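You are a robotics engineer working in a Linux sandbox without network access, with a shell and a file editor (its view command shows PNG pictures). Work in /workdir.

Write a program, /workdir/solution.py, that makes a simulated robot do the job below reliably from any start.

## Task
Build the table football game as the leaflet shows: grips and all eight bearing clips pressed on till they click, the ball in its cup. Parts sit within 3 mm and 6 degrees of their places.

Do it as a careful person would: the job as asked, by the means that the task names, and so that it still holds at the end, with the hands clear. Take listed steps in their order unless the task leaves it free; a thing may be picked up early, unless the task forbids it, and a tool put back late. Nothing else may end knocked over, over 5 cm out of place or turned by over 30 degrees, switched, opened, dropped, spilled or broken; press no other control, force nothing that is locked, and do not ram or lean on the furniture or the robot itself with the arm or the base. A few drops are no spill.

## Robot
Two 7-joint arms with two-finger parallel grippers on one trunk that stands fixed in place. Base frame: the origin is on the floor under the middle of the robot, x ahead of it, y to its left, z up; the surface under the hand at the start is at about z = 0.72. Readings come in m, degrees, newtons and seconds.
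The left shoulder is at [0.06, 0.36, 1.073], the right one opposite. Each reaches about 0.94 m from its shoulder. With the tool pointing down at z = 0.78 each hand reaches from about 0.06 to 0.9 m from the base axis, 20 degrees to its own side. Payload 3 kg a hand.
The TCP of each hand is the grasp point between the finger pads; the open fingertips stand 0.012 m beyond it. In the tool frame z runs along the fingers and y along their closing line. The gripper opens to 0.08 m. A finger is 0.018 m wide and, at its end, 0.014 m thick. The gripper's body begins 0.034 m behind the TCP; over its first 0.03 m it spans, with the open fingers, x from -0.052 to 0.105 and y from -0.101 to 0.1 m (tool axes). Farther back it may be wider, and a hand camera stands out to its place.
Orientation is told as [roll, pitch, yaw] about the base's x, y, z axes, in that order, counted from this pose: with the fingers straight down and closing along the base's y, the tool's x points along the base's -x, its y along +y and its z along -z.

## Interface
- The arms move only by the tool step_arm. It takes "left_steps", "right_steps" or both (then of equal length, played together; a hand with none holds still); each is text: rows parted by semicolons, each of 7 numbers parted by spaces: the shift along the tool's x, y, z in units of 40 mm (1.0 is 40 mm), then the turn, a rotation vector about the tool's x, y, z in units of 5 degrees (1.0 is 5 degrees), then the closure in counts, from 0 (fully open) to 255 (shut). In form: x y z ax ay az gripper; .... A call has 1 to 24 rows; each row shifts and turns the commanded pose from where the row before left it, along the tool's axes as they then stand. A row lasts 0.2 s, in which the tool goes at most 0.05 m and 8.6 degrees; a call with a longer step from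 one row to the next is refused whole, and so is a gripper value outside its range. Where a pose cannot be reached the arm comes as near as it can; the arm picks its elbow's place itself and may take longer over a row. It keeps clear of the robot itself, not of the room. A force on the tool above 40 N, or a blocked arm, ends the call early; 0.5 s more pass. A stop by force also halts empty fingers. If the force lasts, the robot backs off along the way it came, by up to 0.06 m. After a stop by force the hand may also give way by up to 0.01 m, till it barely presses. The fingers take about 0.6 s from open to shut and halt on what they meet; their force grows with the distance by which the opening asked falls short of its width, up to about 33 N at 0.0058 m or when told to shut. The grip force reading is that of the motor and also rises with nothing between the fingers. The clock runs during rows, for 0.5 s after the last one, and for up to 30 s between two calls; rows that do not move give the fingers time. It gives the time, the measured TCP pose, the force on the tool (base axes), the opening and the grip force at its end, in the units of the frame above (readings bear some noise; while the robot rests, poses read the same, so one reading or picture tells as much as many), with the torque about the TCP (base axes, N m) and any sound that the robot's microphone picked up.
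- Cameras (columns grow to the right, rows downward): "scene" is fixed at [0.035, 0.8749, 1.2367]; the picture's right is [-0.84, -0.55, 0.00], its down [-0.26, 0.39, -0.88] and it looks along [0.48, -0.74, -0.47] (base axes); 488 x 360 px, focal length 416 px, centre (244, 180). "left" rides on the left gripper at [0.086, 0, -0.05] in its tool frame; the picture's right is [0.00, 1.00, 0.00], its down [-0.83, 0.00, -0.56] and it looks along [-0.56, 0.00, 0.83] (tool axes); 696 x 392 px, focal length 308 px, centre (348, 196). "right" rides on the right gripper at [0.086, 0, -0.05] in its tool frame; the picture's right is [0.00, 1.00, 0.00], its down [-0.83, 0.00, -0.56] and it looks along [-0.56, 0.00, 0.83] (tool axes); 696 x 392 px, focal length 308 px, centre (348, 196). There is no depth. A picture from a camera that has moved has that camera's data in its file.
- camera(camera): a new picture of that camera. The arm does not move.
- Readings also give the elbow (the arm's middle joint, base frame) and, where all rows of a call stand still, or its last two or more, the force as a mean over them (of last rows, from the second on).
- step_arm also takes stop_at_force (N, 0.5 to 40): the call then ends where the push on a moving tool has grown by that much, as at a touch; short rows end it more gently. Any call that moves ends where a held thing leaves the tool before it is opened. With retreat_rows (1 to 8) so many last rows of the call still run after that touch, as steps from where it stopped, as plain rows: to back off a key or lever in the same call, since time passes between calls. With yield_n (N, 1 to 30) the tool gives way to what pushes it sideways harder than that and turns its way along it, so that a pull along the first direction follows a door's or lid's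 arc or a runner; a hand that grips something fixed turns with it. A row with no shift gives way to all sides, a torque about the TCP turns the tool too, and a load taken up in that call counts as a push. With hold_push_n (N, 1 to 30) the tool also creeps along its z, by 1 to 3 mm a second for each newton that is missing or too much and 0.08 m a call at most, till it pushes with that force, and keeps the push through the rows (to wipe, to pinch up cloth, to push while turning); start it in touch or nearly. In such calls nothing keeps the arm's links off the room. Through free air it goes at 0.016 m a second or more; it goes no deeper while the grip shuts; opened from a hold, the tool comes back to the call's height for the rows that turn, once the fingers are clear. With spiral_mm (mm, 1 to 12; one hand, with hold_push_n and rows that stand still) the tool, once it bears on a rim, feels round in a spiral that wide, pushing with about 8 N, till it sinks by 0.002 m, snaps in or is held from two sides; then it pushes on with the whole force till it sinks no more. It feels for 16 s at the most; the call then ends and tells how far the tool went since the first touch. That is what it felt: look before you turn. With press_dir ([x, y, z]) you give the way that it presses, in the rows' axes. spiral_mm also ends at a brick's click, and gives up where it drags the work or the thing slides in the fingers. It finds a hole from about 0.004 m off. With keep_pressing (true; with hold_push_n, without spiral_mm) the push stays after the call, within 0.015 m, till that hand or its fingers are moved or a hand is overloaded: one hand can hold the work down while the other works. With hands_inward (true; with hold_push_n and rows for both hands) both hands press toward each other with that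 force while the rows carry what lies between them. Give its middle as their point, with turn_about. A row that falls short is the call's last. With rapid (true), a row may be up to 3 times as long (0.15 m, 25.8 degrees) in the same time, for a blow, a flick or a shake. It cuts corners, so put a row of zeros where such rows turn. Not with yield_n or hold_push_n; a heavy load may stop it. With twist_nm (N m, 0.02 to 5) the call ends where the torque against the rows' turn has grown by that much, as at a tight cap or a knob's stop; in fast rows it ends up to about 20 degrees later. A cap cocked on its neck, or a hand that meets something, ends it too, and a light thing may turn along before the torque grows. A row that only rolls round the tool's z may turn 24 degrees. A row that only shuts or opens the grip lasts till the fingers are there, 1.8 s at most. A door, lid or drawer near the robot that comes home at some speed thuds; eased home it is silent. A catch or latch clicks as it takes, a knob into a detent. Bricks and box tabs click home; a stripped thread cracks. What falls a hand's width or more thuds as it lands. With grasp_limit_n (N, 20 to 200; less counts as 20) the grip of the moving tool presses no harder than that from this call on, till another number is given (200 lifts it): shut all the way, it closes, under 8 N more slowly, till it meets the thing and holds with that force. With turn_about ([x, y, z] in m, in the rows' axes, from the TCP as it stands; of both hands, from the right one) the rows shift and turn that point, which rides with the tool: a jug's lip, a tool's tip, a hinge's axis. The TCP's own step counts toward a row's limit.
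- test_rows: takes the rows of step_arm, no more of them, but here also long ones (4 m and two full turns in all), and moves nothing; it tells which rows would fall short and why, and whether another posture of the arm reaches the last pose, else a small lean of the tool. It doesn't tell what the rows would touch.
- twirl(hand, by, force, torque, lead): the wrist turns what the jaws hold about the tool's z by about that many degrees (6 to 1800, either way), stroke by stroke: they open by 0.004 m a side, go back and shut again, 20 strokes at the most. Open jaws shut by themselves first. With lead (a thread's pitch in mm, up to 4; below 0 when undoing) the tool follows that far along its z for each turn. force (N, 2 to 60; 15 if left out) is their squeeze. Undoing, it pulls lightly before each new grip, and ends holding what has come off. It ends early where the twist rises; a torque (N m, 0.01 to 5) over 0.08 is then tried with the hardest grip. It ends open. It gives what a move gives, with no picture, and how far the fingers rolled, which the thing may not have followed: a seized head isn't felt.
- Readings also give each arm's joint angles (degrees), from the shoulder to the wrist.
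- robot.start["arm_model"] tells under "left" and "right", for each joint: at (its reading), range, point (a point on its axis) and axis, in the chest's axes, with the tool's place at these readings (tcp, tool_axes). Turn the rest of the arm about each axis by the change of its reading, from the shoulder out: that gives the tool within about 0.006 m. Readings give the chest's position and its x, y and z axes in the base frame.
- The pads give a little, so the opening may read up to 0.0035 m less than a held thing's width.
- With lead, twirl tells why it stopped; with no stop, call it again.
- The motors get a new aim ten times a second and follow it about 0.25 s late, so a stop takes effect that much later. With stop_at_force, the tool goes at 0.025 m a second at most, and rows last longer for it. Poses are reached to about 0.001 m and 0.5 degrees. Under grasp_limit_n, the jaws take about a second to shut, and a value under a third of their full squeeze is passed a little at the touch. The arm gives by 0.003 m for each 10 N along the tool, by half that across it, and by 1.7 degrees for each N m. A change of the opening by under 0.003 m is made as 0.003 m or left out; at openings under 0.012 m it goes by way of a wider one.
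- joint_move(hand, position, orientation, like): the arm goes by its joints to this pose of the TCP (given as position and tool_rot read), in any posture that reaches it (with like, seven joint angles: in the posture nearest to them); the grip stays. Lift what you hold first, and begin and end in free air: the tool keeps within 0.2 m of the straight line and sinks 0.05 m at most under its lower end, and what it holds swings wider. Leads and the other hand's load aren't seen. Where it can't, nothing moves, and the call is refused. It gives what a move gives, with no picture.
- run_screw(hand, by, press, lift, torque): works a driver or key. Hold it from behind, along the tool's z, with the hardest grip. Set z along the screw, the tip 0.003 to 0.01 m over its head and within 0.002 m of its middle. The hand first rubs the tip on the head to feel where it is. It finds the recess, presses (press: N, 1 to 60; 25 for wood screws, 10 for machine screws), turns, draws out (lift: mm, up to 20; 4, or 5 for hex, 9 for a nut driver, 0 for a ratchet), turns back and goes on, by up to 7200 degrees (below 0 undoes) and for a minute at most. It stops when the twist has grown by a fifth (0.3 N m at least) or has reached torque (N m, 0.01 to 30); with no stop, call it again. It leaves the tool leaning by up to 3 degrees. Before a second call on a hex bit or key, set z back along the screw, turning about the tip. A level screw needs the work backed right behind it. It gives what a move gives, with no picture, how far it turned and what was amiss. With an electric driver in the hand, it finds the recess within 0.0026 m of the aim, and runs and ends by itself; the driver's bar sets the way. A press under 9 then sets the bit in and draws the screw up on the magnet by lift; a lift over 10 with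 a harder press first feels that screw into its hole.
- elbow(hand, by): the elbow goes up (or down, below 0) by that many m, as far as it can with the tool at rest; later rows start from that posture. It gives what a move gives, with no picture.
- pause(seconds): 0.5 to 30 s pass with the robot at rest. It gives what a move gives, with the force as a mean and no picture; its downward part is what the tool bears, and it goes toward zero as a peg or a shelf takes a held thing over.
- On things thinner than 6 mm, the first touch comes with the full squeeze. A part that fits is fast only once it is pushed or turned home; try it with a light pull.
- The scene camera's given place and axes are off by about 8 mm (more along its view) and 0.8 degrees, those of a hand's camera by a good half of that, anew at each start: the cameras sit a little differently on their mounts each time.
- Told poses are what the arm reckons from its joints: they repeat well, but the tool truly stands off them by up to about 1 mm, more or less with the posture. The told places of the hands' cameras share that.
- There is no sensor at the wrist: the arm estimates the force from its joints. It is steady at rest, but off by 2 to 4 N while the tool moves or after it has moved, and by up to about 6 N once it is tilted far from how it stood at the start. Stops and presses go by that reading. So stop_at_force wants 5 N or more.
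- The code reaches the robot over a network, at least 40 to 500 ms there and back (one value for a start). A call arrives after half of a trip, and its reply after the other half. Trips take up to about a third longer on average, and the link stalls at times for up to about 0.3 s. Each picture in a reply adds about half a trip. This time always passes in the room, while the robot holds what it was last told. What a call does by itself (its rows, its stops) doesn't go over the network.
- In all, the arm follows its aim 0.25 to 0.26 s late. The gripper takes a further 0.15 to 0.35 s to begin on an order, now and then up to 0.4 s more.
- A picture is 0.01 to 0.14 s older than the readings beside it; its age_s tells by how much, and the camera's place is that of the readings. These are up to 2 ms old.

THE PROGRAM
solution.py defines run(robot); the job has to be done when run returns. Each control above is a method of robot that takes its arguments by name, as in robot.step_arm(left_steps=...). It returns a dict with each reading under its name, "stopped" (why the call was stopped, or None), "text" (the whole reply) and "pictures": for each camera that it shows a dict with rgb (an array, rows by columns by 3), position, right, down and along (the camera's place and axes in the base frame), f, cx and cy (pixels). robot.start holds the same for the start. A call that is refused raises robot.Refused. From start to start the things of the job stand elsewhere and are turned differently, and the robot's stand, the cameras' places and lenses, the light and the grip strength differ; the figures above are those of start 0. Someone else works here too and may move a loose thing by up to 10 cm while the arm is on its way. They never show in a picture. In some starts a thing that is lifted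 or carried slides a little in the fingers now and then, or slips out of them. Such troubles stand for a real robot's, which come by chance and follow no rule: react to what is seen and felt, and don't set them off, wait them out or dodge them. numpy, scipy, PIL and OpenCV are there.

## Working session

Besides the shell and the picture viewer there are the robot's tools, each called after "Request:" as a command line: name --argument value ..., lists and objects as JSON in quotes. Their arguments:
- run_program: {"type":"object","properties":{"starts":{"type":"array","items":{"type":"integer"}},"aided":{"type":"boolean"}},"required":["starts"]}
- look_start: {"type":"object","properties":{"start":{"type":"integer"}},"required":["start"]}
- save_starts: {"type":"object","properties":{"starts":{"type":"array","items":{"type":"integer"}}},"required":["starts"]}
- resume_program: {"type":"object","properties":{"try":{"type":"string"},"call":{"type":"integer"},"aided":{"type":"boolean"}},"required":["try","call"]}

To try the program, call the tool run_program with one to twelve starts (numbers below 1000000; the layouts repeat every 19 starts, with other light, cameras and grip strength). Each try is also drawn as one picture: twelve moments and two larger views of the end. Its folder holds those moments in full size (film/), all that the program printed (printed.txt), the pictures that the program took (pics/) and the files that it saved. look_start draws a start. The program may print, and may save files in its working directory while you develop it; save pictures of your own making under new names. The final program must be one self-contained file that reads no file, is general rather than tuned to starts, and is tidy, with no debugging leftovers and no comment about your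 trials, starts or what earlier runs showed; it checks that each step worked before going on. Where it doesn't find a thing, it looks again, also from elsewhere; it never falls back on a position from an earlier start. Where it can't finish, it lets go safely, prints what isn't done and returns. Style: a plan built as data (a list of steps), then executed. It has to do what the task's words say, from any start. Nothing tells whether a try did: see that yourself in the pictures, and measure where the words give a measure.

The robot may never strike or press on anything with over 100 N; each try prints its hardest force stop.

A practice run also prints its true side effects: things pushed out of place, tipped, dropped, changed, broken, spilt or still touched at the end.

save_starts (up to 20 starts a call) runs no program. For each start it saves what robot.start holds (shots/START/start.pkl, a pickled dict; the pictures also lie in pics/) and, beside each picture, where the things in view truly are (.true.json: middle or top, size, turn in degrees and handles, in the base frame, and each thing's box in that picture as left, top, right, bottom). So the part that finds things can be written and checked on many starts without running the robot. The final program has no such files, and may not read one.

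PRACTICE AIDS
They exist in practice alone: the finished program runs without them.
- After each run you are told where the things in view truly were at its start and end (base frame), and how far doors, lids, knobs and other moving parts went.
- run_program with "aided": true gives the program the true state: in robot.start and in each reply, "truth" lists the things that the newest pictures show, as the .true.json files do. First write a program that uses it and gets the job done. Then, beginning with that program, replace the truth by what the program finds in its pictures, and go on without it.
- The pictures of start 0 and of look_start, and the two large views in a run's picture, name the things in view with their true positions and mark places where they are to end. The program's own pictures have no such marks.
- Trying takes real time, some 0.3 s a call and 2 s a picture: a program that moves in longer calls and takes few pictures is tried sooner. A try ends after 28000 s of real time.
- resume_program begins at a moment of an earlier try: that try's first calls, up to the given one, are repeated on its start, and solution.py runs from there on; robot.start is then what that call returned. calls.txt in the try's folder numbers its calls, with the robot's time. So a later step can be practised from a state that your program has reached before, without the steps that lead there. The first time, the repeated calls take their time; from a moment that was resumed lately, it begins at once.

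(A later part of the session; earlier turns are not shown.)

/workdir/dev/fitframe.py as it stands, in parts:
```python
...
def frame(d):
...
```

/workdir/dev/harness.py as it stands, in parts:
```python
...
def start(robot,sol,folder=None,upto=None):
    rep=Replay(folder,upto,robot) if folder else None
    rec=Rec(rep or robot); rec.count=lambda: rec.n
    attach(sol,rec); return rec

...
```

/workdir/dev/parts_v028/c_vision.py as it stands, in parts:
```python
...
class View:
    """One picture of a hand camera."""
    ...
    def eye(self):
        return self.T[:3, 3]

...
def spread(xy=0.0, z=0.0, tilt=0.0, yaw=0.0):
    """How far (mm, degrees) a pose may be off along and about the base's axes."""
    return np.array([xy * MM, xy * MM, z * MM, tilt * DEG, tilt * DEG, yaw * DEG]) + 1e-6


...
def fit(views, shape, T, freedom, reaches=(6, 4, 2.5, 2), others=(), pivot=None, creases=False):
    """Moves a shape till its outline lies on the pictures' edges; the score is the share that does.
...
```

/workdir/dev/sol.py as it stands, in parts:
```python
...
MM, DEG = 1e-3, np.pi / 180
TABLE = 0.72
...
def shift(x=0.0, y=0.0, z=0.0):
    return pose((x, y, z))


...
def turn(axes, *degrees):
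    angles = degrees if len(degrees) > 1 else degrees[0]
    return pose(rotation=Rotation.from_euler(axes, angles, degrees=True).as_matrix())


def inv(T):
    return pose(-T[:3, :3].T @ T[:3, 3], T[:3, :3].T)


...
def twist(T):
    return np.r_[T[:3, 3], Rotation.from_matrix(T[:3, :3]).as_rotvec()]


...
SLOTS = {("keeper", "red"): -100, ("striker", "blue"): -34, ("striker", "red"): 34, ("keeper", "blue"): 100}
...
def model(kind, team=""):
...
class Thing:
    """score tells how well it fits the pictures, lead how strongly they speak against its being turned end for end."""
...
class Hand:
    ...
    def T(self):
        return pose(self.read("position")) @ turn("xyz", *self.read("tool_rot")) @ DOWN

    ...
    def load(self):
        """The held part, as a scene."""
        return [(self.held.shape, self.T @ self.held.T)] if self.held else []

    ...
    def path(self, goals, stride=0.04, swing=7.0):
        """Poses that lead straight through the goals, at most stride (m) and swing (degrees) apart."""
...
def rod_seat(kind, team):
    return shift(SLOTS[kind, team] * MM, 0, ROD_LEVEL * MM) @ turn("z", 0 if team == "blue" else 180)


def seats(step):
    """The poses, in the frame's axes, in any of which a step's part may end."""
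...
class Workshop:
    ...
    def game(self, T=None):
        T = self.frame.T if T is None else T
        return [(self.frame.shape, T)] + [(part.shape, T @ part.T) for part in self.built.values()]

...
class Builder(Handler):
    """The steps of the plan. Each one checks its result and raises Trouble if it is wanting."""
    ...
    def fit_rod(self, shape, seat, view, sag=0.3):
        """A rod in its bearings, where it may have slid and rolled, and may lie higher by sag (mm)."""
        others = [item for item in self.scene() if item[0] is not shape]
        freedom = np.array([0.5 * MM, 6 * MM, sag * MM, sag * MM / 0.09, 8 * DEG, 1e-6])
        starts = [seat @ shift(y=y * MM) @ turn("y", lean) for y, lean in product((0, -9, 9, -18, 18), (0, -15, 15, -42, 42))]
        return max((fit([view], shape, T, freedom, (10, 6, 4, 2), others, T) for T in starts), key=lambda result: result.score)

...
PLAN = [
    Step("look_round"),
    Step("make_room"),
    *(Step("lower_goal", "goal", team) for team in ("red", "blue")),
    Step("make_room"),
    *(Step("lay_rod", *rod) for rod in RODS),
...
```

Request:
run_program --starts '[200,201,202,203,204,205,206,207,208,209,210,211]' --aided false

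```text
start 200: the program ran to its end; ended at 1407 s after 790 calls; force stops 0; side effects: none; picture: runs/029_start200/film.png
truly, at the start (base frame, m): table football frame middle [0.548, -0.055, 0.763], turned -86.0 degrees; keeper rod middle [0.59, -0.388, 0.763], turned 90.0 degrees; striker rod middle [0.65, -0.388, 0.763], turned -90.0 degrees; red goal middle [0.438, -0.254, 0.744], turned 177.0 degrees; striker rod middle [0.59, 0.308, 0.763], turned 90.0 degrees; keeper rod middle [0.65, 0.308, 0.763], turned -90.0 degrees; blue goal middle [0.738, 0.201, 0.744], turned -160.0 degrees; game ball middle [0.382, 0.149, 0.73], turned -84.0 degrees; rod grip middle [0.522, -0.345, 0.73], turned 146.0 degrees; bearing clip middle [0.331, -0.138, 0.729], turned -55.0 degrees; bearing clip middle [0.466, -0.204, 0.729], turned 7.0 degrees; bearing clip middle [0.33, -0.208, 0.729], turned 119.0 degrees; bearing clip middle [0.398, -0.449, 0.729], turned 52.0 degrees; rod grip middle [0.479, 0.26, 0.73], turned -44.0 degrees; rod grip middle [0.495, 0.367, 0.73], turned -34.0 degrees; bearing clip middle [0.323, 0.061, 0.729], turned -92.0 degrees
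truly, at the end (base frame, m): table football frame middle [0.548, -0.052, 0.763], turned -86.0 degrees; keeper rod middle [0.449, -0.075, 0.771], turned 4.0 degrees; striker rod middle [0.583, -0.067, 0.771], turned 4.0 degrees; red goal middle [0.397, -0.065, 0.757], turned 94.0 degrees; striker rod middle [0.514, -0.046, 0.771], turned 4.0 degrees; keeper rod middle [0.648, -0.036, 0.771], turned -176.0 degrees; blue goal middle [0.7, -0.045, 0.757], turned -86.0 degrees; game ball middle [0.542, 0.036, 0.811], turned 10.0 degrees; rod grip middle [0.592, -0.205, 0.782], turned 4.0 degrees; rod grip middle [0.458, -0.214, 0.782], turned -176.0 degrees; bearing clip middle [0.642, 0.042, 0.796], turned 94.0 degrees; bearing clip middle [0.52, -0.148, 0.796], turned 94.0 degrees; bearing clip middle [0.455, -0.153, 0.796], turned 94.0 degrees; bearing clip middle [0.588, -0.144, 0.796], turned 94.0 degrees; rod grip middle [0.505, 0.092, 0.782], turned -176.0 degrees; rod grip middle [0.638, 0.103, 0.782], turned 4.0 degrees
The game is built.

start 201: the program ran to its end; ended at 1588 s after 1048 calls; force stops 0; side effects: none; picture: runs/029_start201/film.png
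truly, at the start (base frame, m): table football frame middle [0.598, -0.045, 0.763], turned 88.0 degrees; keeper rod middle [0.69, -0.388, 0.763], turned 90.0 degrees; striker rod middle [0.75, -0.388, 0.763], turned -90.0 degrees; red goal middle [0.543, -0.463, 0.744], turned 114.0 degrees; striker rod middle [0.69, 0.308, 0.763], turned 90.0 degrees; keeper rod middle [0.75, 0.308, 0.763], turned -90.0 degrees; blue goal middle [0.52, 0.277, 0.744], turned -106.0 degrees; game ball middle [0.635, 0.149, 0.73], turned -104.0 degrees; rod grip middle [0.6, -0.286, 0.73], turned 120.0 degrees; rod grip middle [0.609, -0.435, 0.73], turned 118.0 degrees; bearing clip middle [0.468, -0.325, 0.729], turned 91.0 degrees; bearing clip middle [0.522, -0.292, 0.729], turned 142.0 degrees; bearing clip middle [0.468, -0.234, 0.729], turned 54.0 degrees; bearing clip middle [0.631, -0.218, 0.729], turned -132.0 degrees; rod grip middle [0.595, 0.214, 0.73], turned -38.0 degrees; rod grip middle [0.599, 0.331, 0.73], turned -19.0 degrees
truly, at the end (base frame, m): table football frame middle [0.598, -0.045, 0.763], turned 88.0 degrees; keeper rod middle [0.701, -0.032, 0.771], turned -2.0 degrees; striker rod middle [0.565, -0.029, 0.771], turned -179.0 degrees; red goal middle [0.751, -0.046, 0.757], turned -92.0 degrees; striker rod middle [0.631, -0.057, 0.771], turned 5.0 degrees; keeper rod middle [0.498, -0.054, 0.771], turned -2.0 degrees; blue goal middle [0.446, -0.038, 0.757], turned 88.0 degrees; game ball middle [0.596, -0.133, 0.811], turned -104.0 degrees; rod grip middle [0.702, 0.107, 0.782], turned -2.0 degrees; rod grip middle [0.568, 0.11, 0.782], turned 179.0 degrees; bearing clip middle [0.562, -0.132, 0.796], turned -92.0 degrees; bearing clip middle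 [0.696, -0.136, 0.796], turned 89.0 degrees; bearing clip middle [0.635, 0.048, 0.796], turned 88.0 degrees; bearing clip middle [0.63, -0.134, 0.796], turned 89.0 degrees; rod grip middle [0.493, -0.192, 0.782], turned -1.0 degrees; rod grip middle [0.628, -0.196, 0.782], turned 0.0 degrees
press red grip on the red striker rod: the grip does not go in
The game is built.

start 202: the program ran to its end; ended at 1845 s after 1165 calls; force stops 0; side effects: none; picture: runs/029_start202/film.png
truly, at the start (base frame, m): table football frame middle [0.447, 0.027, 0.763], turned 89.0 degrees; keeper rod middle [0.54, -0.338, 0.763], turned 90.0 degrees; striker rod middle [0.6, -0.338, 0.763], turned -90.0 degrees; red goal middle [0.66, -0.024, 0.744], turned 97.0 degrees; striker rod middle [0.54, 0.358, 0.763], turned 90.0 degrees; keeper rod middle [0.6, 0.358, 0.763], turned -90.0 degrees; blue goal middle [0.309, 0.296, 0.744], turned -79.0 degrees; game ball middle [0.477, 0.205, 0.73], turned -53.0 degrees; rod grip middle [0.32, -0.273, 0.73], turned 131.0 degrees; rod grip middle [0.488, -0.315, 0.73], turned 174.0 degrees; bearing clip middle [0.534, -0.137, 0.729], turned -58.0 degrees; bearing clip middle [0.43, -0.122, 0.729], turned -153.0 degrees; bearing clip middle [0.371, -0.14, 0.729], turned 70.0 degrees; bearing clip middle [0.355, -0.358, 0.729], turned -97.0 degrees; rod grip middle [0.46, 0.455, 0.73], turned -50.0 degrees; bearing clip middle [0.35, 0.477, 0.729], turned 11.0 degrees
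truly, at the end (base frame, m): table football frame middle [0.447, 0.026, 0.763], turned 89.0 degrees; keeper rod middle [0.547, 0.042, 0.771], turned -1.0 degrees; striker rod middle [0.413, 0.043, 0.771], turned -7.0 degrees; red goal middle [0.6, 0.027, 0.757], turned -91.0 degrees; striker rod middle [0.481, 0.018, 0.771], turned 0.0 degrees; keeper rod middle [0.347, 0.019, 0.771], turned -1.0 degrees; blue goal middle [0.295, 0.032, 0.757], turned 89.0 degrees; game ball middle [0.446, -0.061, 0.811], turned 52.0 degrees; rod grip middle [0.549, 0.181, 0.782], turned 179.0 degrees; bearing clip middle [0.412, -0.061, 0.796], turned -91.0 degrees; bearing clip middle [0.48, -0.062, 0.796], turned -91.0 degrees; bearing clip middle [0.546, -0.063, 0.796], turned -91.0 degrees; bearing clip middle [0.346, -0.06, 0.796], turned -91.0 degrees; rod grip middle [0.344, -0.12, 0.782], turned -1.0 degrees; rod grip middle [0.479, -0.121, 0.782], turned 55.0 degrees; bearing clip middle [0.549, 0.119, 0.796], turned -91.0 degrees
make room: the right arm was stopped: stopped (right hand): the held thing left the tool; the commanded pose is now the measured one
lay red striker: the striker does not go in
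press blue grip on the blue keeper rod: the right hand fell short by 57 mm (None)
The game is built.

start 203: the program ran to its end; ended at 1430 s after 973 calls; force stops 0; side effects: none; picture: runs/029_start203/film.png
truly, at the start (base frame, m): table football frame middle [0.639, 0.001, 0.763], turned -87.0 degrees; keeper rod middle [0.69, -0.338, 0.763], turned 90.0 degrees; striker rod middle [0.75, -0.338, 0.763], turned -90.0 degrees; red goal middle [0.821, -0.154, 0.744], turned 100.0 degrees; striker rod middle [0.69, 0.358, 0.763], turned 90.0 degrees; keeper rod middle [0.75, 0.358, 0.763], turned -90.0 degrees; blue goal middle [0.678, 0.165, 0.744], turned 161.0 degrees; game ball middle [0.59, 0.485, 0.73], turned -80.0 degrees; rod grip middle [0.561, -0.239, 0.73], turned 172.0 degrees; rod grip middle [0.62, -0.36, 0.73], turned 159.0 degrees; bearing clip middle [0.568, -0.147, 0.729], turned 164.0 degrees; bearing clip middle [0.731, -0.154, 0.729], turned 84.0 degrees; bearing clip middle [0.426, -0.252, 0.729], turned 16.0 degrees; bearing clip middle [0.457, -0.15, 0.729], turned -129.0 degrees; rod grip middle [0.569, 0.331, 0.73], turned -66.0 degrees; rod grip middle [0.502, 0.306, 0.73], turned -41.0 degrees
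truly, at the end (base frame, m): table football frame middle [0.64, 0.002, 0.763], turned -85.0 degrees; keeper rod middle [0.542, -0.024, 0.771], turned 5.0 degrees; striker rod middle [0.675, -0.012, 0.771], turned -175.0 degrees; red goal middle [0.489, -0.015, 0.757], turned 95.0 degrees; striker rod middle [0.606, 0.007, 0.771], turned -40.0 degrees; keeper rod middle [0.739, 0.021, 0.771], turned -175.0 degrees; blue goal middle [0.792, 0.012, 0.757], turned -85.0 degrees; game ball middle [0.634, 0.089, 0.811], turned 145.0 degrees; rod grip middle [0.554, -0.162, 0.782], turned 5.0 degrees; rod grip middle [0.687, -0.151, 0.782], turned -175.0 degrees; bearing clip middle [0.748, -0.083, 0.796], turned 95.0 degrees; bearing clip middle [0.549, -0.1, 0.796], turned 95.0 degrees; bearing clip middle [0.682, -0.089, 0.796], turned -85.0 degrees; bearing clip middle [0.615, -0.095, 0.796], turned -85.0 degrees; rod grip middle [0.728, 0.159, 0.782], turned -175.0 degrees; rod grip middle [0.594, 0.146, 0.782], turned -175.0 degrees
The game is built.

start 204: the program ran to its end; ended at 1569 s after 987 calls; force stops 0; side effects: none; picture: runs/029_start204/film.png
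truly, at the start (base frame, m): table football frame middle [0.606, -0.079, 0.763], turned -91.0 degrees; keeper rod middle [0.69, -0.438, 0.763], turned 90.0 degrees; striker rod middle [0.75, -0.438, 0.763], turned -90.0 degrees; red goal middle [0.739, -0.236, 0.744], turned 3.0 degrees; striker rod middle [0.69, 0.258, 0.763], turned 90.0 degrees; keeper rod middle [0.75, 0.258, 0.763], turned -90.0 degrees; blue goal middle [0.549, 0.093, 0.744], turned 164.0 degrees; game ball middle [0.458, 0.189, 0.73], turned -148.0 degrees; rod grip middle [0.601, -0.396, 0.73], turned 177.0 degrees; rod grip middle [0.527, -0.513, 0.73], turned 122.0 degrees; bearing clip middle [0.818, -0.266, 0.729], turned 90.0 degrees; bearing clip middle [0.484, -0.277, 0.729], turned -170.0 degrees; bearing clip middle [0.652, -0.256, 0.729], turned -72.0 degrees; bearing clip middle [0.58, -0.458, 0.729], turned 142.0 degrees; rod grip middle [0.625, 0.216, 0.73], turned -47.0 degrees; rod grip middle [0.569, 0.176, 0.73], turned -44.0 degrees
truly, at the end (base frame, m): table football frame middle [0.603, -0.076, 0.763], turned -91.0 degrees; keeper rod middle [0.503, -0.091, 0.771], turned -1.0 degrees; striker rod middle [0.636, -0.094, 0.771], turned 179.0 degrees; red goal middle [0.451, -0.077, 0.757], turned 89.0 degrees; striker rod middle [0.569, -0.067, 0.771], turned -1.0 degrees; keeper rod middle [0.703, -0.069, 0.771], turned 179.0 degrees; blue goal middle [0.755, -0.082, 0.757], turned -91.0 degrees; game ball middle [0.605, 0.01, 0.811], turned -149.0 degrees; rod grip middle [0.5, -0.23, 0.782], turned -1.0 degrees; rod grip middle [0.634, -0.233, 0.782], turned -1.0 degrees; bearing clip middle [0.705, 0.009, 0.796], turned -92.0 degrees; bearing clip middle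 [0.567, -0.17, 0.796], turned -91.0 degrees; bearing clip middle [0.501, -0.169, 0.796], turned 89.0 degrees; bearing clip middle [0.635, -0.171, 0.796], turned -92.0 degrees; rod grip middle [0.706, 0.07, 0.782], turned 179.0 degrees; rod grip middle [0.572, 0.072, 0.782], turned -1.0 degrees
make room: the clip has slipped out
make room: the right arm was stopped: stopped (right hand): the held thing left the tool; the commanded pose is now the measured one
make room: the clip has slipped out
The game is built.

start 205: the program ran to its end; ended at 1239 s after 809 calls; force stops 0; side effects: none; picture: runs/029_start205/film.png
truly, at the start (base frame, m): table football frame middle [0.478, -0.113, 0.763], turned -91.0 degrees; keeper rod middle [0.54, -0.438, 0.763], turned 90.0 degrees; striker rod middle [0.6, -0.438, 0.763], turned -90.0 degrees; red goal middle [0.657, -0.278, 0.744], turned -72.0 degrees; striker rod middle [0.54, 0.258, 0.763], turned 90.0 degrees; keeper rod middle [0.6, 0.258, 0.763], turned -90.0 degrees; blue goal middle [0.663, 0.23, 0.744], turned -136.0 degrees; game ball middle [0.293, 0.366, 0.73], turned 71.0 degrees; rod grip middle [0.334, -0.337, 0.73], turned -174.0 degrees; rod grip middle [0.402, -0.529, 0.73], turned 111.0 degrees; bearing clip middle [0.437, 0.025, 0.729], turned 69.0 degrees; bearing clip middle [0.468, -0.374, 0.729], turned -69.0 degrees; bearing clip middle [0.44, -0.317, 0.729], turned -121.0 degrees; bearing clip middle [0.317, -0.467, 0.729], turned 4.0 degrees; rod grip middle [0.487, 0.24, 0.73], turned -29.0 degrees; rod grip middle [0.461, 0.344, 0.73], turned 1.0 degrees
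truly, at the end (base frame, m): table football frame middle [0.48, -0.113, 0.763], turned -91.0 degrees; keeper rod middle [0.377, -0.128, 0.771], turned 179.0 degrees; striker rod middle [0.513, -0.13, 0.771], turned 179.0 degrees; red goal middle [0.327, -0.114, 0.757], turned 89.0 degrees; striker rod middle [0.446, -0.105, 0.771], turned -1.0 degrees; keeper rod middle [0.58, -0.106, 0.771], turned 179.0 degrees; blue goal middle [0.632, -0.119, 0.757], turned -91.0 degrees; game ball middle [0.482, -0.026, 0.811], turned 69.0 degrees; rod grip middle [0.51, -0.269, 0.782], turned 5.0 degrees; rod grip middle [0.377, -0.267, 0.782], turned 179.0 degrees; bearing clip middle [0.581, -0.028, 0.796], turned -91.0 degrees; bearing clip middle [0.378, -0.206, 0.796], turned 89.0 degrees; bearing clip middle [0.444, -0.207, 0.796], turned -91.0 degrees; bearing clip middle [0.512, -0.208, 0.796], turned 89.0 degrees; rod grip middle [0.449, 0.034, 0.782], turned 179.0 degrees; rod grip middle [0.583, 0.033, 0.782], turned 179.0 degrees
The game is built.

start 206: the program ran to its end; ended at 1663 s after 1044 calls; force stops 0; side effects: none; picture: runs/029_start206/film.png
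truly, at the start (base frame, m): table football frame middle [0.545, -0.003, 0.763], turned -102.0 degrees; keeper rod middle [0.59, -0.388, 0.763], turned 90.0 degrees; striker rod middle [0.65, -0.388, 0.763], turned -90.0 degrees; red goal middle [0.361, -0.436, 0.744], turned 130.0 degrees; striker rod middle [0.59, 0.308, 0.763], turned 90.0 degrees; keeper rod middle [0.65, 0.308, 0.763], turned -90.0 degrees; blue goal middle [0.387, 0.201, 0.744], turned 2.0 degrees; game ball middle [0.465, 0.455, 0.73], turned 139.0 degrees; rod grip middle [0.536, -0.282, 0.73], turned 164.0 degrees; rod grip middle [0.537, -0.42, 0.73], turned 173.0 degrees; bearing clip middle [0.376, -0.186, 0.729], turned 137.0 degrees; bearing clip middle [0.451, -0.227, 0.729], turned -36.0 degrees; bearing clip middle [0.433, -0.408, 0.729], turned -121.0 degrees; bearing clip middle [0.564, -0.208, 0.729], turned -156.0 degrees; rod grip middle [0.542, 0.227, 0.73], turned -46.0 degrees; rod grip middle [0.504, 0.354, 0.73], turned -32.0 degrees
truly, at the end (base frame, m): table football frame middle [0.544, -0.002, 0.763], turned -102.0 degrees; keeper rod middle [0.444, 0.002, 0.771], turned -12.0 degrees; striker rod middle [0.574, -0.026, 0.771], turned -12.0 degrees; red goal middle [0.395, 0.025, 0.757], turned 78.0 degrees; striker rod middle [0.513, 0.014, 0.771], turned -12.0 degrees; keeper rod middle [0.645, -0.014, 0.771], turned 168.0 degrees; blue goal middle [0.692, -0.037, 0.757], turned -102.0 degrees; game ball middle [0.562, 0.083, 0.811], turned 107.0 degrees; rod grip middle [0.415, -0.134, 0.782], turned -12.0 degrees; rod grip middle [0.546, -0.162, 0.782], turned -12.0 degrees; bearing clip middle [0.427, -0.075, 0.796], turned 78.0 degrees; bearing clip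 middle [0.66, 0.063, 0.796], turned -102.0 degrees; bearing clip middle [0.492, -0.088, 0.796], turned 78.0 degrees; bearing clip middle [0.596, 0.076, 0.796], turned -102.0 degrees; rod grip middle [0.673, 0.122, 0.782], turned 168.0 degrees; rod grip middle [0.542, 0.15, 0.782], turned -12.0 degrees
press clip on the blue keeper rod at the wall without the cup: the fingers did not shut on the clip as they should
press red grip on the red striker rod: the right arm was stopped: stopped (right hand): the held thing left the tool; the commanded pose is now the measured one
press blue grip on the blue striker rod: the left hand fell short by 1 mm (stopped in row 1 (left hand): the held thing left the tool; the commanded pose is now the measured one)
press blue grip on the blue keeper rod: the left arm was stopped: stopped (left hand): the held thing left the tool; the commanded pose is now the measured one
place ball: the ball could not be taken
The game is built.

start 207: the program ran to its end; ended at 1120 s after 759 calls; force stops 0; side effects: none; picture: runs/029_start207/film.png
truly, at the start (base frame, m): table football frame middle [0.57, 0.011, 0.763], turned -78.0 degrees; keeper rod middle [0.64, -0.338, 0.763], turned 90.0 degrees; striker rod middle [0.7, -0.338, 0.763], turned -90.0 degrees; red goal middle [0.552, -0.285, 0.744], turned -61.0 degrees; striker rod middle [0.64, 0.358, 0.763], turned 90.0 degrees; keeper rod middle [0.7, 0.358, 0.763], turned -90.0 degrees; blue goal middle [0.796, 0.248, 0.744], turned -71.0 degrees; game ball middle [0.457, 0.543, 0.73], turned -27.0 degrees; rod grip middle [0.476, -0.198, 0.73], turned 114.0 degrees; rod grip middle [0.476, -0.352, 0.73], turned 167.0 degrees; bearing clip middle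 [0.576, -0.213, 0.729], turned 74.0 degrees; bearing clip middle [0.419, -0.417, 0.729], turned 147.0 degrees; bearing clip middle [0.767, -0.171, 0.729], turned -98.0 degrees; bearing clip middle [0.456, -0.279, 0.729], turned 0.0 degrees; rod grip middle [0.548, 0.315, 0.73], turned -38.0 degrees; rod grip middle [0.525, 0.41, 0.73], turned -27.0 degrees
truly, at the end (base frame, m): table football frame middle [0.569, 0.011, 0.763], turned -77.0 degrees; keeper rod middle [0.478, -0.027, 0.771], turned 13.0 degrees; striker rod middle [0.606, 0.003, 0.771], turned -167.0 degrees; red goal middle [0.422, -0.026, 0.757], turned 103.0 degrees; striker rod middle [0.534, 0.012, 0.771], turned -167.0 degrees; keeper rod middle [0.665, 0.043, 0.771], turned 13.0 degrees; blue goal middle [0.719, 0.041, 0.757], turned -77.0 degrees; game ball middle [0.551, 0.096, 0.811], turned 117.0 degrees; rod grip middle [0.506, -0.163, 0.782], turned 13.0 degrees; rod grip middle [0.637, -0.133, 0.782], turned 13.0 degrees; bearing clip middle [0.517, 0.089, 0.796], turned -77.0 degrees; bearing clip middle [0.557, -0.089, 0.796], turned 103.0 degrees; bearing clip middle [0.583, 0.104, 0.796], turned -77.0 degrees; bearing clip middle [0.493, -0.103, 0.796], turned -77.0 degrees; rod grip middle [0.504, 0.147, 0.782], turned 11.0 degrees; rod grip middle [0.634, 0.179, 0.782], turned 12.0 degrees
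press clip on the red keeper rod at the cup's wall: the fingers did not shut on the clip as they should
The game is built.

start 208: the program ran to its end; ended at 1306 s after 864 calls; force stops 0; side effects: none; picture: runs/029_start208/film.png
truly, at the start (base frame, m): table football frame middle [0.619, 0.03, 0.763], turned -87.0 degrees; keeper rod middle [0.69, -0.288, 0.763], turned 90.0 degrees; striker rod middle [0.75, -0.288, 0.763], turned -90.0 degrees; red goal middle [0.535, -0.324, 0.744], turned -159.0 degrees; striker rod middle [0.69, 0.408, 0.763], turned 90.0 degrees; keeper rod middle [0.75, 0.408, 0.763], turned -90.0 degrees; blue goal middle [0.662, 0.204, 0.744], turned 118.0 degrees; game ball middle [0.552, 0.269, 0.73], turned 6.0 degrees; rod grip middle [0.628, -0.208, 0.73], turned 157.0 degrees; rod grip middle [0.634, -0.386, 0.73], turned 141.0 degrees; bearing clip middle [0.644, -0.123, 0.729], turned -11.0 degrees; bearing clip middle [0.58, -0.161, 0.729], turned -51.0 degrees; bearing clip middle [0.479, -0.189, 0.729], turned -152.0 degrees; bearing clip middle [0.565, -0.235, 0.729], turned 58.0 degrees; rod grip middle [0.608, 0.375, 0.73], turned -25.0 degrees; rod grip middle [0.514, 0.382, 0.73], turned -53.0 degrees
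truly, at the end (base frame, m): table football frame middle [0.62, 0.03, 0.763], turned -87.0 degrees; keeper rod middle [0.521, 0.008, 0.771], turned 3.0 degrees; striker rod middle [0.654, 0.017, 0.771], turned -179.0 degrees; red goal middle [0.469, 0.018, 0.757], turned 93.0 degrees; striker rod middle [0.586, 0.039, 0.771], turned -174.0 degrees; keeper rod middle [0.719, 0.046, 0.771], turned -177.0 degrees; blue goal middle [0.772, 0.035, 0.757], turned -87.0 degrees; game ball middle [0.615, 0.116, 0.811], turned 9.0 degrees; rod grip middle [0.529, -0.131, 0.782], turned 3.0 degrees; rod grip middle [0.663, -0.122, 0.782], turned -178.0 degrees; bearing clip middle [0.592, -0.067, 0.796], turned 93.0 degrees; bearing clip middle [0.526, -0.07, 0.796], turned 94.0 degrees; bearing clip middle [0.659, -0.063, 0.796], turned -87.0 degrees; bearing clip middle [0.649, 0.119, 0.796], turned -87.0 degrees; rod grip middle [0.578, 0.177, 0.782], turned -177.0 degrees; rod grip middle [0.712, 0.185, 0.782], turned -177.0 degrees
make room: the fingers did not shut on the clip as they should
press blue grip on the blue striker rod: the left arm was stopped: stopped (left hand): the held thing left the tool; the commanded pose is now the measured one
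The game is built.

start 209: the program ran to its end; ended at 1291 s after 762 calls; force stops 1, the hardest at 49 N; side effects: none; picture: runs/029_start209/film.png
truly, at the start (base frame, m): table football frame middle [0.498, 0.045, 0.763], turned -91.0 degrees; keeper rod middle [0.54, -0.338, 0.763], turned 90.0 degrees; striker rod middle [0.6, -0.338, 0.763], turned -90.0 degrees; red goal middle [0.587, -0.154, 0.744], turned 88.0 degrees; striker rod middle [0.54, 0.358, 0.763], turned 90.0 degrees; keeper rod middle [0.6, 0.358, 0.763], turned -90.0 degrees; blue goal middle [0.39, 0.344, 0.744], turned 151.0 degrees; game ball middle [0.695, 0.374, 0.73], turned 124.0 degrees; rod grip middle [0.448, -0.315, 0.73], turned 137.0 degrees; rod grip middle [0.32, -0.267, 0.73], turned 157.0 degrees; bearing clip middle [0.428, -0.203, 0.729], turned -38.0 degrees; bearing clip middle [0.482, -0.132, 0.729], turned 164.0 degrees; bearing clip middle [0.396, -0.283, 0.729], turned -104.0 degrees; bearing clip middle [0.489, -0.389, 0.729], turned -61.0 degrees; rod grip middle [0.453, 0.271, 0.73], turned -61.0 degrees; rod grip middle [0.427, 0.448, 0.73], turned -55.0 degrees
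truly, at the end (base frame, m): table football frame middle [0.497, 0.045, 0.763], turned -91.0 degrees; keeper rod middle [0.398, 0.032, 0.771], turned -1.0 degrees; striker rod middle [0.531, 0.029, 0.771], turned 0.0 degrees; red goal middle [0.345, 0.045, 0.757], turned 89.0 degrees; striker rod middle [0.464, 0.056, 0.771], turned -1.0 degrees; keeper rod middle [0.597, 0.054, 0.771], turned 179.0 degrees; blue goal middle [0.65, 0.04, 0.757], turned -91.0 degrees; game ball middle [0.498, 0.132, 0.811], turned 123.0 degrees; rod grip middle [0.394, -0.107, 0.782], turned -1.0 degrees; rod grip middle [0.529, -0.11, 0.782], turned 179.0 degrees; bearing clip middle [0.599, 0.131, 0.796], turned 89.0 degrees; bearing clip middle [0.396, -0.047, 0.796], turned 89.0 degrees; bearing clip middle [0.462, -0.048, 0.796], turned -91.0 degrees; bearing clip middle [0.53, -0.05, 0.796], turned 89.0 degrees; rod grip middle [0.466, 0.195, 0.782], turned -1.0 degrees; rod grip middle [0.6, 0.193, 0.782], turned 179.0 degrees
The game is built.

start 210: the program ran to its end; ended at 1310 s after 830 calls; force stops 0; side effects: none; picture: runs/029_start210/film.png
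truly, at the start (base frame, m): table football frame middle [0.557, -0.084, 0.763], turned -94.0 degrees; keeper rod middle [0.64, -0.438, 0.763], turned 90.0 degrees; striker rod middle [0.7, -0.438, 0.763], turned -90.0 degrees; red goal middle [0.505, -0.257, 0.744], turned 161.0 degrees; striker rod middle [0.64, 0.258, 0.763], turned 90.0 degrees; keeper rod middle [0.7, 0.258, 0.763], turned -90.0 degrees; blue goal middle [0.758, 0.169, 0.744], turned -90.0 degrees; game ball middle [0.47, 0.068, 0.73], turned 70.0 degrees; rod grip middle [0.561, -0.408, 0.73], turned 160.0 degrees; rod grip middle [0.531, -0.524, 0.73], turned 111.0 degrees; bearing clip middle [0.449, -0.397, 0.729], turned -27.0 degrees; bearing clip middle [0.412, -0.278, 0.729], turned -92.0 degrees; bearing clip middle [0.901, -0.352, 0.729], turned 82.0 degrees; bearing clip middle [0.598, -0.554, 0.729], turned -170.0 degrees; rod grip middle [0.41, 0.198, 0.73], turned -41.0 degrees; rod grip middle [0.541, 0.261, 0.73], turned -16.0 degrees
truly, at the end (base frame, m): table football frame middle [0.556, -0.083, 0.763], turned -94.0 degrees; keeper rod middle [0.455, -0.093, 0.771], turned -4.0 degrees; striker rod middle [0.588, -0.103, 0.771], turned 176.0 degrees; red goal middle [0.404, -0.076, 0.757], turned 86.0 degrees; striker rod middle [0.522, -0.072, 0.771], turned -4.0 degrees; keeper rod middle [0.656, -0.082, 0.771], turned -4.0 degrees; blue goal middle [0.707, -0.098, 0.757], turned -94.0 degrees; game ball middle [0.562, 0.005, 0.811], turned -19.0 degrees; rod grip middle [0.444, -0.231, 0.782], turned 176.0 degrees; rod grip middle [0.578, -0.241, 0.782], turned -4.0 degrees; bearing clip middle [0.449, -0.17, 0.796], turned -95.0 degrees; bearing clip middle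 [0.515, -0.175, 0.796], turned -95.0 degrees; bearing clip middle [0.583, -0.18, 0.796], turned -94.0 degrees; rod grip middle [0.533, 0.067, 0.782], turned 177.0 degrees; rod grip middle [0.666, 0.056, 0.782], turned -5.0 degrees; bearing clip middle [0.596, 0.002, 0.796], turned -94.0 degrees
make room: the fingers did not shut on the clip as they should
The game is built.

start 211: the program ran to its end; ended at 1221 s after 773 calls; force stops 0; side effects: none; picture: runs/029_start211/film.png
truly, at the start (base frame, m): table football frame middle [0.565, -0.027, 0.763], turned -93.0 degrees; keeper rod middle [0.64, -0.388, 0.763], turned 90.0 degrees; striker rod middle [0.7, -0.388, 0.763], turned -90.0 degrees; red goal middle [0.756, -0.321, 0.744], turned -44.0 degrees; striker rod middle [0.64, 0.308, 0.763], turned 90.0 degrees; keeper rod middle [0.7, 0.308, 0.763], turned -90.0 degrees; blue goal middle [0.566, 0.136, 0.744], turned 26.0 degrees; game ball middle [0.581, 0.328, 0.73], turned -62.0 degrees; rod grip middle [0.411, -0.298, 0.73], turned 170.0 degrees; rod grip middle [0.517, -0.374, 0.73], turned -175.0 degrees; bearing clip middle [0.548, -0.183, 0.729], turned 38.0 degrees; bearing clip middle [0.485, -0.442, 0.729], turned 73.0 degrees; bearing clip middle [0.62, -0.204, 0.729], turned 124.0 degrees; bearing clip middle [0.473, -0.503, 0.729], turned -123.0 degrees; rod grip middle [0.52, 0.284, 0.73], turned -51.0 degrees; rod grip middle [0.446, 0.226, 0.73], turned -37.0 degrees
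truly, at the end (base frame, m): table football frame middle [0.566, -0.026, 0.763], turned -93.0 degrees; keeper rod middle [0.465, -0.038, 0.771], turned -3.0 degrees; striker rod middle [0.598, -0.046, 0.771], turned -3.0 degrees; red goal middle [0.414, -0.022, 0.757], turned 87.0 degrees; striker rod middle [0.533, -0.016, 0.771], turned 178.0 degrees; keeper rod middle [0.666, -0.022, 0.771], turned 177.0 degrees; blue goal middle [0.718, -0.037, 0.757], turned -93.0 degrees; game ball middle [0.57, 0.062, 0.811], turned 117.0 degrees; rod grip middle [0.458, -0.177, 0.782], turned -3.0 degrees; rod grip middle [0.591, -0.185, 0.782], turned -3.0 degrees; bearing clip middle [0.461, -0.115, 0.796], turned -93.0 degrees; bearing clip middle [0.595, -0.122, 0.796], turned 87.0 degrees; bearing clip middle [0.527, -0.119, 0.796], turned -93.0 degrees; bearing clip middle [0.661, -0.125, 0.796], turned -93.0 degrees; rod grip middle [0.673, 0.117, 0.782], turned 177.0 degrees; rod grip middle [0.539, 0.123, 0.782], turned -9.0 degrees
The game is built.
```

```bash
cd /workdir; cmp solution.py dev/solution_029.py && echo same; ls runs/029_start209 runs/029_start209/film; ls runs/029_start209/pics | wc -l; head -5 runs/029_start209/calls.txt | cut -c1-250; grep -n -i "force" runs/029_start209/calls.txt | grep -v stop_at_force | head | cut -c1-250
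```

```text
same
runs/029_start209:
calls.txt
film
film.png
pics
printed.txt
solution.py

runs/029_start209/film:
00_0s.png
01_36s.png
02_106s.png
03_153s.png
04_221s.png
05_305s.png
06_469s.png
07_649s.png
08_801s.png
09_937s.png
10_1159s.png
11_1291s.png
242
1 2.8 s joint_move
2 4.1 s step_arm
3 6.9 s joint_move
4 8.3 s step_arm
5 8.5 s camera
```

View /workdir/runs/029_start206/film.png

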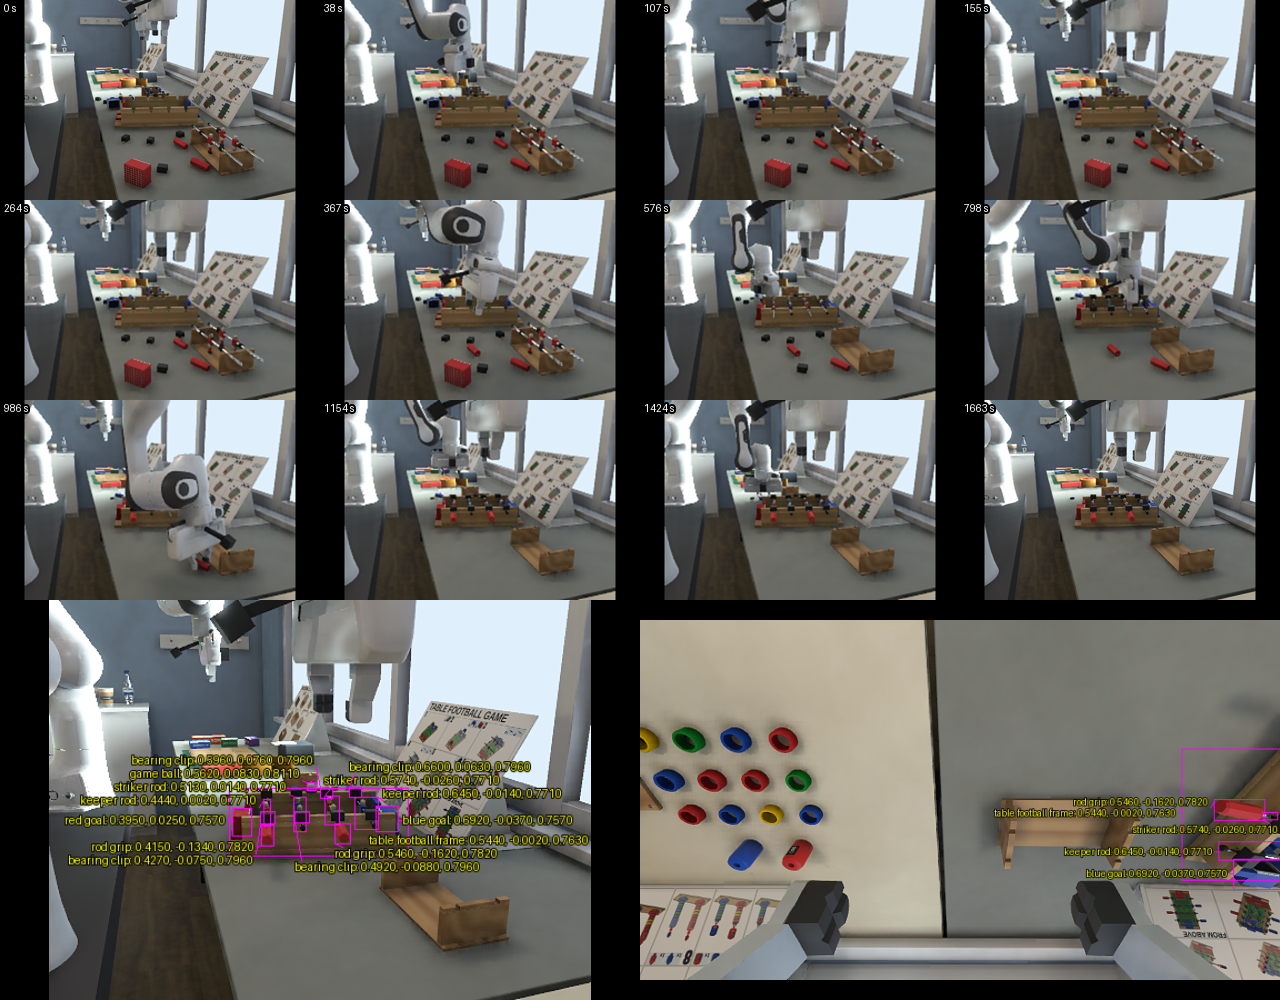

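```bash
cd /workdir; cat > dev/v029.py <<'E'
import numpy as np
# start: frame(x,y,yaw); goals red, blue; rods: red keeper, red striker, blue striker, blue keeper; ball; grips; clips   (mm)
D={
200:"548 -52 -86|397 -65 700 -45|449 -75 583 -67 514 -46 648 -36|542 36|592 -205 458 -214 505 92 638 103|642 42 520 -148 455 -153 588 -144",
201:"598 -45 88|751 -46 446 -38|701 -32 565 -29 631 -57 498 -54|596 -133|702 107 568 110 493 -192 628 -196|562 -132 696 -136 635 48 630 -134",
202:"447 26 89|600 27 295 32|547 42 413 43 481 18 347 19|446 -61|549 181 344 -120 479 -121|412 -61 480 -62 546 -63 346 -60 549 119",
203:"640 2 -85|489 -15 792 12|542 -24 675 -12 606 7 739 21|634 89|554 -162 687 -151 728 159 594 146|748 -83 549 -100 682 -89 615 -95",
204:"603 -76 -91|451 -77 755 -82|503 -91 636 -94 569 -67 703 -69|605 10|500 -230 634 -233 706 70 572 72|705 9 567 -170 501 -169 635 -171",
205:"480 -113 -91|327 -114 632 -119|377 -128 513 -130 446 -105 580 -106|482 -26|510 -269 377 -267 449 34 583 33|581 -28 378 -206 444 -207 512 -208",
206:"544 -2 -102|395 25 692 -37|444 2 574 -26 513 14 645 -14|562 83|415 -134 546 -162 673 122 542 150|427 -75 660 63 492 -88 596 76",
207:"569 11 -77|422 -26 719 41|478 -27 606 3 534 12 665 43|551 96|506 -163 637 -133 504 147 634 179|517 89 557 -89 583 104 493 -103",
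208:"620 30 -87|469 18 772 35|521 8 654 17 586 39 719 46|615 116|529 -131 663 -122 578 177 712 185|592 -67 526 -70 659 -63 649 119",
209:"497 45 -91|345 45 650 40|398 32 531 29 464 56 597 54|498 132|394 -107 529 -110 466 195 600 193|599 131 396 -47 462 -48 530 -50",
210:"556 -83 -94|404 -76 707 -98|455 -93 588 -103 522 -72 656 -82|562 5|444 -231 578 -241 533 67 666 56|449 -170 515 -175 583 -180 596 2",
211:"566 -26 -93|414 -22 718 -37|465 -38 598 -46 533 -16 666 -22|570 62|458 -177 591 -185 673 117 539 123|461 -115 595 -122 527 -119 661 -125"}
N={'goal':[(-152.5,0),(152.5,0)],'rod':[(-100,-13),(34,-13),(-34,13),(100,13)],'ball':[(0,91)],'grip':[(-100,-151),(34,-151),(-34,151),(100,151)],
   'clip':[(x,y) for x in (-100,-34,34,100) for y in (-91,91)]}
for s,t in D.items():
    p=[np.array(q.split(),float) for q in t.split('|')]; g=p[1].reshape(2,2); X=(g[1]-g[0])/np.linalg.norm(g[1]-g[0]); Y=np.array([-X[1],X[0]])
    o=p[0][:2]-3.2*Y; out=[]
    for (k,n),q in zip(N.items(),p[1:]):
        L=(q.reshape(-1,2)-o)@np.c_[X,Y]; out.append(f'{k} {max(np.linalg.norm(np.array(n)-l,axis=1).min() for l in L):.1f}')
    print(s,'worst mm:',' '.join(out))
E
python dev/v029.py; ls runs/029_start200/pics | tail -12; cat runs/029_start200/pics/$(ls runs/029_start200/pics | grep json | tail -1) | head -c 600
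```

```text
200 worst mm: goal 1.0 rod 1.6 ball 0.4 grip 1.6 clip 0.7
201 worst mm: goal 0.5 rod 2.7 ball 0.4 grip 2.4 clip 0.7
202 worst mm: goal 0.6 rod 2.4 ball 0.9 grip 2.5 clip 0.7
203 worst mm: goal 0.7 rod 1.9 ball 1.8 grip 2.5 clip 0.7
204 worst mm: goal 0.6 rod 1.4 ball 1.9 grip 2.3 clip 1.3
205 worst mm: goal 0.6 rod 2.8 ball 1.0 grip 1.9 clip 1.2
206 worst mm: goal 1.4 rod 1.6 ball 0.9 grip 2.1 clip 1.3
207 worst mm: goal 1.1 rod 3.0 ball 1.5 grip 1.8 clip 0.8
208 worst mm: goal 1.1 rod 1.5 ball 1.7 grip 1.9 clip 1.2
209 worst mm: goal 0.9 rod 2.0 ball 0.9 grip 2.0 clip 0.8
210 worst mm: goal 1.2 rod 1.6 ball 0.6 grip 1.9 clip 0.6
211 worst mm: goal 0.6 rod 2.4 ball 0.4 grip 3.6 clip 0.7
814_right.json
814_right.png
825_right.json
825_right.png
831_left.json
831_left.png
835_left.json
835_left.png
840_left.json
840_left.png
845_left.json
845_left.png
{"position": [0.4702, -0.01, 0.9007], "right": [-0.5551, 0.8317, 0.0019], "down": [0.6889, 0.4585, 0.5614], "along": [0.466, 0.313, -0.8275], "f": 308.4, "cx": 348.0, "cy": 196.0, "age_s": 0.049}
```

```bash
cd /workdir; cat >> dev/v029.py <<'E'
print()
E={k:[] for k in N}
for s,t in D.items():
    p=[np.array(q.split(),float) for q in t.split('|')]
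    yaw=np.radians(p[0][2]); X=np.array([np.cos(yaw),np.sin(yaw)]); g=p[1].reshape(2,2)
    X=(g[1]-g[0])/np.linalg.norm(g[1]-g[0]); Y=np.array([-X[1],X[0]])
    # rigid fit of the frame's axes to goals, clips and the frame's middle
    A=[];B=[]
    o=p[0][:2]-3.2*Y
    for k,q in (('goal',p[1]),('clip',p[5])):
        for l,w in zip((q.reshape(-1,2)-o)@np.c_[X,Y],q.reshape(-1,2)):
            n=np.array(N[k]); A.append(n[np.linalg.norm(n-l,axis=1).argmin()]); B.append(w)
    A=np.array(A,float);B=np.array(B); a=A-A.mean(0); b=B-B.mean(0); th=np.arctan2((a[:,0]*b[:,1]-a[:,1]*b[:,0]).sum(),(a*b).sum())
    X=np.array([np.cos(th),np.sin(th)]);Y=np.array([-X[1],X[0]]); o=B.mean(0)-A.mean(0)@np.array([X,Y]); line=''
    for (k,n),q in zip(N.items(),p[1:]):
        L=(q.reshape(-1,2)-o)@np.c_[X,Y]; n=np.array(n)
        if k in('rod','grip'):
            e=np.array([L[np.linalg.norm(L-m,axis=1).argmin()]-m if np.linalg.norm(L-m,axis=1).min()<9 else (np.nan,np.nan) for m in n]); e[:,1]*=np.sign(n[:,1]); E[k].append(e)
            line+=f' {k} across '+' '.join(f'{v:4.1f}' for v in e[:,0])+' outward '+' '.join(f'{v:4.1f}' for v in e[:,1])
    print(s,line,' frame',np.round((p[0][:2]-o)@np.c_[X,Y],1))
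for k in('rod','grip'): print(k,np.round(np.nanmean(E[k],0).T,1).tolist(),np.round(np.nanstd(E[k],0).T,1).tolist())
E
python dev/v029.py | tail -15
```

```text
200  rod across -0.4 -0.2  0.3  0.7 outward  0.2  1.0 -1.5 -0.4 grip across -0.6 -0.3  0.5 -0.1 outward  1.5  1.3 -1.2  1.0  frame [-0.1  3.2]
201  rod across -2.2 -0.2  1.1  0.1 outward -0.2 -0.8  1.0  1.6 grip across  0.6  0.6  0.3  1.4 outward  0.8  0.2  2.1  1.7  frame [0.4 2.9]
202  rod across  0.7  0.7  0.3  0.3 outward  1.1 -0.1 -2.0 -0.9 grip across  0.9  nan  0.1  1.1 outward  2.1  nan -1.0  0.1  frame [0.4 3.5]
203  rod across -0.1 -0.6  0.3  0.1 outward  1.0  0.8 -1.8  0.5 grip across -0.3 -0.8  0.6  1.2 outward  1.6  2.3 -0.3  0.9  frame [-0.2  3.3]
204  rod across  0.3 -0.6 -0.1 -0.1 outward  0.2  0.7 -1.0 -0.5 grip across -0.1 -0.0  0.3  0.3 outward  1.2  1.7  0.1  0.6  frame [0.  3.7]
205  rod across -2.3 -0.3  0.3  0.3 outward  0.1 -0.2 -1.9 -0.6 grip across  0.1 -0.9  0.9  0.9 outward  1.1  0.8 -0.9  0.4  frame [0.4 3.7]
206  rod across  0.8 -0.2 -0.1  0.8 outward -0.5  0.4  0.3 -0.2 grip across  0.1  0.1  0.6  0.5 outward  0.5  1.2  1.4  0.7  frame [-0.5  4. ]
207  rod across  2.4 -0.2 -0.4  0.2 outward  0.4 -0.6 -0.7  0.6 grip across -0.3  0.1  0.1 -0.0 outward  1.2  0.8 -0.4  2.1  frame [-0.5  3.6]
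208  rod across -0.3 -1.0  0.3 -0.5 outward -0.4 -1.9  1.7  1.2 grip across -0.2  0.1  0.1  0.4 outward  0.8 -0.6  1.9  2.3  frame [-0.2  3.8]
209  rod across  0.7 -0.3  0.2 -0.8 outward -1.1 -0.4  0.2  0.6 grip across -0.9  0.1 -0.2 -0.2 outward -0.1  0.6  1.3  1.6  frame [-0.6  2.8]
210  rod across  0.2 -0.4 -0.5 -0.1 outward  0.6  0.9 -0.8 -1.0 grip across -0.7 -0.4  0.4 -0.1 outward  1.0  1.3  0.7 -0.7  frame [0.2 3.7]
211  rod across -0.1 -0.9  0.7 -0.2 outward  0.6  2.0 -1.2 -0.6 grip across -0.2 -0.9 -0.3 -0.2 outward  1.8  3.1 -0.1  0.6  frame [0.1 3.4]
rod [[-0.0, -0.4, 0.2, 0.1], [0.2, 0.1, -0.6, 0.0]] [[1.2, 0.4, 0.4, 0.4], [0.6, 1.0, 1.2, 0.8]]
grip [[-0.1, -0.2, 0.3, 0.4], [1.1, 1.2, 0.3, 1.0]] [[0.5, 0.5, 0.3, 0.6], [0.6, 1.0, 1.1, 0.8]]
```

```bash
cd /workdir; export OMP_NUM_THREADS=1 OPENBLAS_NUM_THREADS=1; sed -n '/^class View/,/^def /p' dev/parts/c_vision.py | head -40; cat > dev/endcheck.py <<'E'
"""measures rods (slide, lean) and clips in the last pictures of unaided runs: endcheck.py run start x y yaw"""
import sys,glob,json; sys.path.insert(0,'/workdir/dev')
from off import *
def pics(folder,last):
    for f in sorted(glob.glob(f'/workdir/runs/{folder}/pics/*.json'),key=lambda f:int(f.split('/')[-1].split('_')[0]))[-last:]:
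        d=json.load(open(f)); d['rgb']=cv2.imread(f[:-4]+'png')[:,:,::-1]; yield f.split('/')[-1][:-5],d
BUILT=[Thing(s.kind,s.team,seats(s)[0]) for s in PLAN if s.kind and s.kind!='ball']
class R: start=pickle.load(open('/workdir/shots/0/start.pkl','rb')); Refused=Exception
def measure(folder,T0,last=14):
    shop=Builder(R); shop.built=dict(enumerate(BUILT)); shop.frame=Thing('frame','',T0); out=[]
    for name,d in pics(folder,last):
        v=View(d,np.eye(4),[]); shop.frame.T=T0
        r=fit([v],shop.frame.shape,T0,spread(6,6,1,2),(20,14,10,7,5,3,2,2),shop.game()[1:])
        if r.score<0.55 or r.count<250: continue
        shop.frame.T=r.T; rods={}
        for rod in SLOTS:
            seat=r.T@rod_seat(*rod); q=shop.fit_rod(model(*rod),seat,v); t=twist(inv(seat)@q.T); rods[rod]=(t[1]*1000,t[4]/DEG,q.score,q.count,q.T)
        out.append((name,v,r,rods))
    return shop,out
if __name__=='__main__':
    x,y,yaw=map(float,sys.argv[2:5]); shop,out=measure(sys.argv[1],shift(x/1000,y/1000,TABLE)@turn('z',yaw)@shift(y=-0.0034),int(sys.argv[5]))
    for name,v,r,rods in out: print(name,f'{r.score:.2f}',' | '.join(f'{k[1][0]}{k[0][0]} {a:5.1f}mm {b:5.1f}deg {c:.2f} {n:3d}' for k,(a,b,c,n,_) in rods.items()))
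E
(python dev/endcheck.py 029_start201 598 -45 88 14 > tmp/o1; python dev/endcheck.py 029_start207 569 11 -77 14 > tmp/o3) & python dev/endcheck.py 029_start205 480 -113 -91 14 > tmp/o2; wait; tail -n 20 tmp/o1 tmp/o2 tmp/o3
```

```text
class View:
    """One picture of a hand camera."""

    def __init__(self, picture, mount_error, hand):
        self.image = picture["rgb"].astype(np.float32)
        self.size = np.array(self.image.shape[1::-1])
        self.f, self.centre = picture["f"], np.array([picture["cx"], picture["cy"]]) - 0.5
        axes = Rotation.from_matrix(np.c_[picture["right"], picture["down"], picture["along"]])
        self.told = pose(picture["position"], axes.as_matrix())
        self.T = self.told @ mount_error
        self.hand = hand

    @property
    def eye(self):
        return self.T[:3, 3]

    def project(self, points):
        seen = at(inv(self.T), points)
        return self.centre + self.f * seen[..., :2] / np.maximum(seen[..., 2:], 0.01), seen[..., 2]

    def rays(self, pixels):
        flat = (np.reshape(pixels, (-1, 2)) - self.centre) / self.f
        return np.c_[flat, np.ones(len(flat))] @ self.T[:3, :3].T

    def on_level(self, pixels, z):
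        rays = self.rays(pixels)
        return self.eye + rays * ((z - self.eye[2]) / np.minimum(rays[:, 2], -1e-3))[:, None]

    def inside(self, pixels, margin=3):
        return ((pixels > margin) & (pixels < self.size - 1 - margin)).all(-1)

    def sample(self, pixels):
        pixels = pixels.astype(np.float32)
        return cv2.remap(self.image, pixels[..., 0], pixels[..., 1], cv2.INTER_LINEAR, borderMode=cv2.BORDER_REPLICATE)

    def paint(self, canvas, scene, corner=(0, 0), scale=1):
        """Draws the scene's paint numbers, far solids first."""
        solids = [(solid, T) for shape, T in scene for solid in shape.solids]
        solids.sort(key=lambda item: at(item[1], item[0].middle)[2])
        for solid, T in solids:
==> tmp/o1 <==

==> tmp/o2 <==

==> tmp/o3 <==
```

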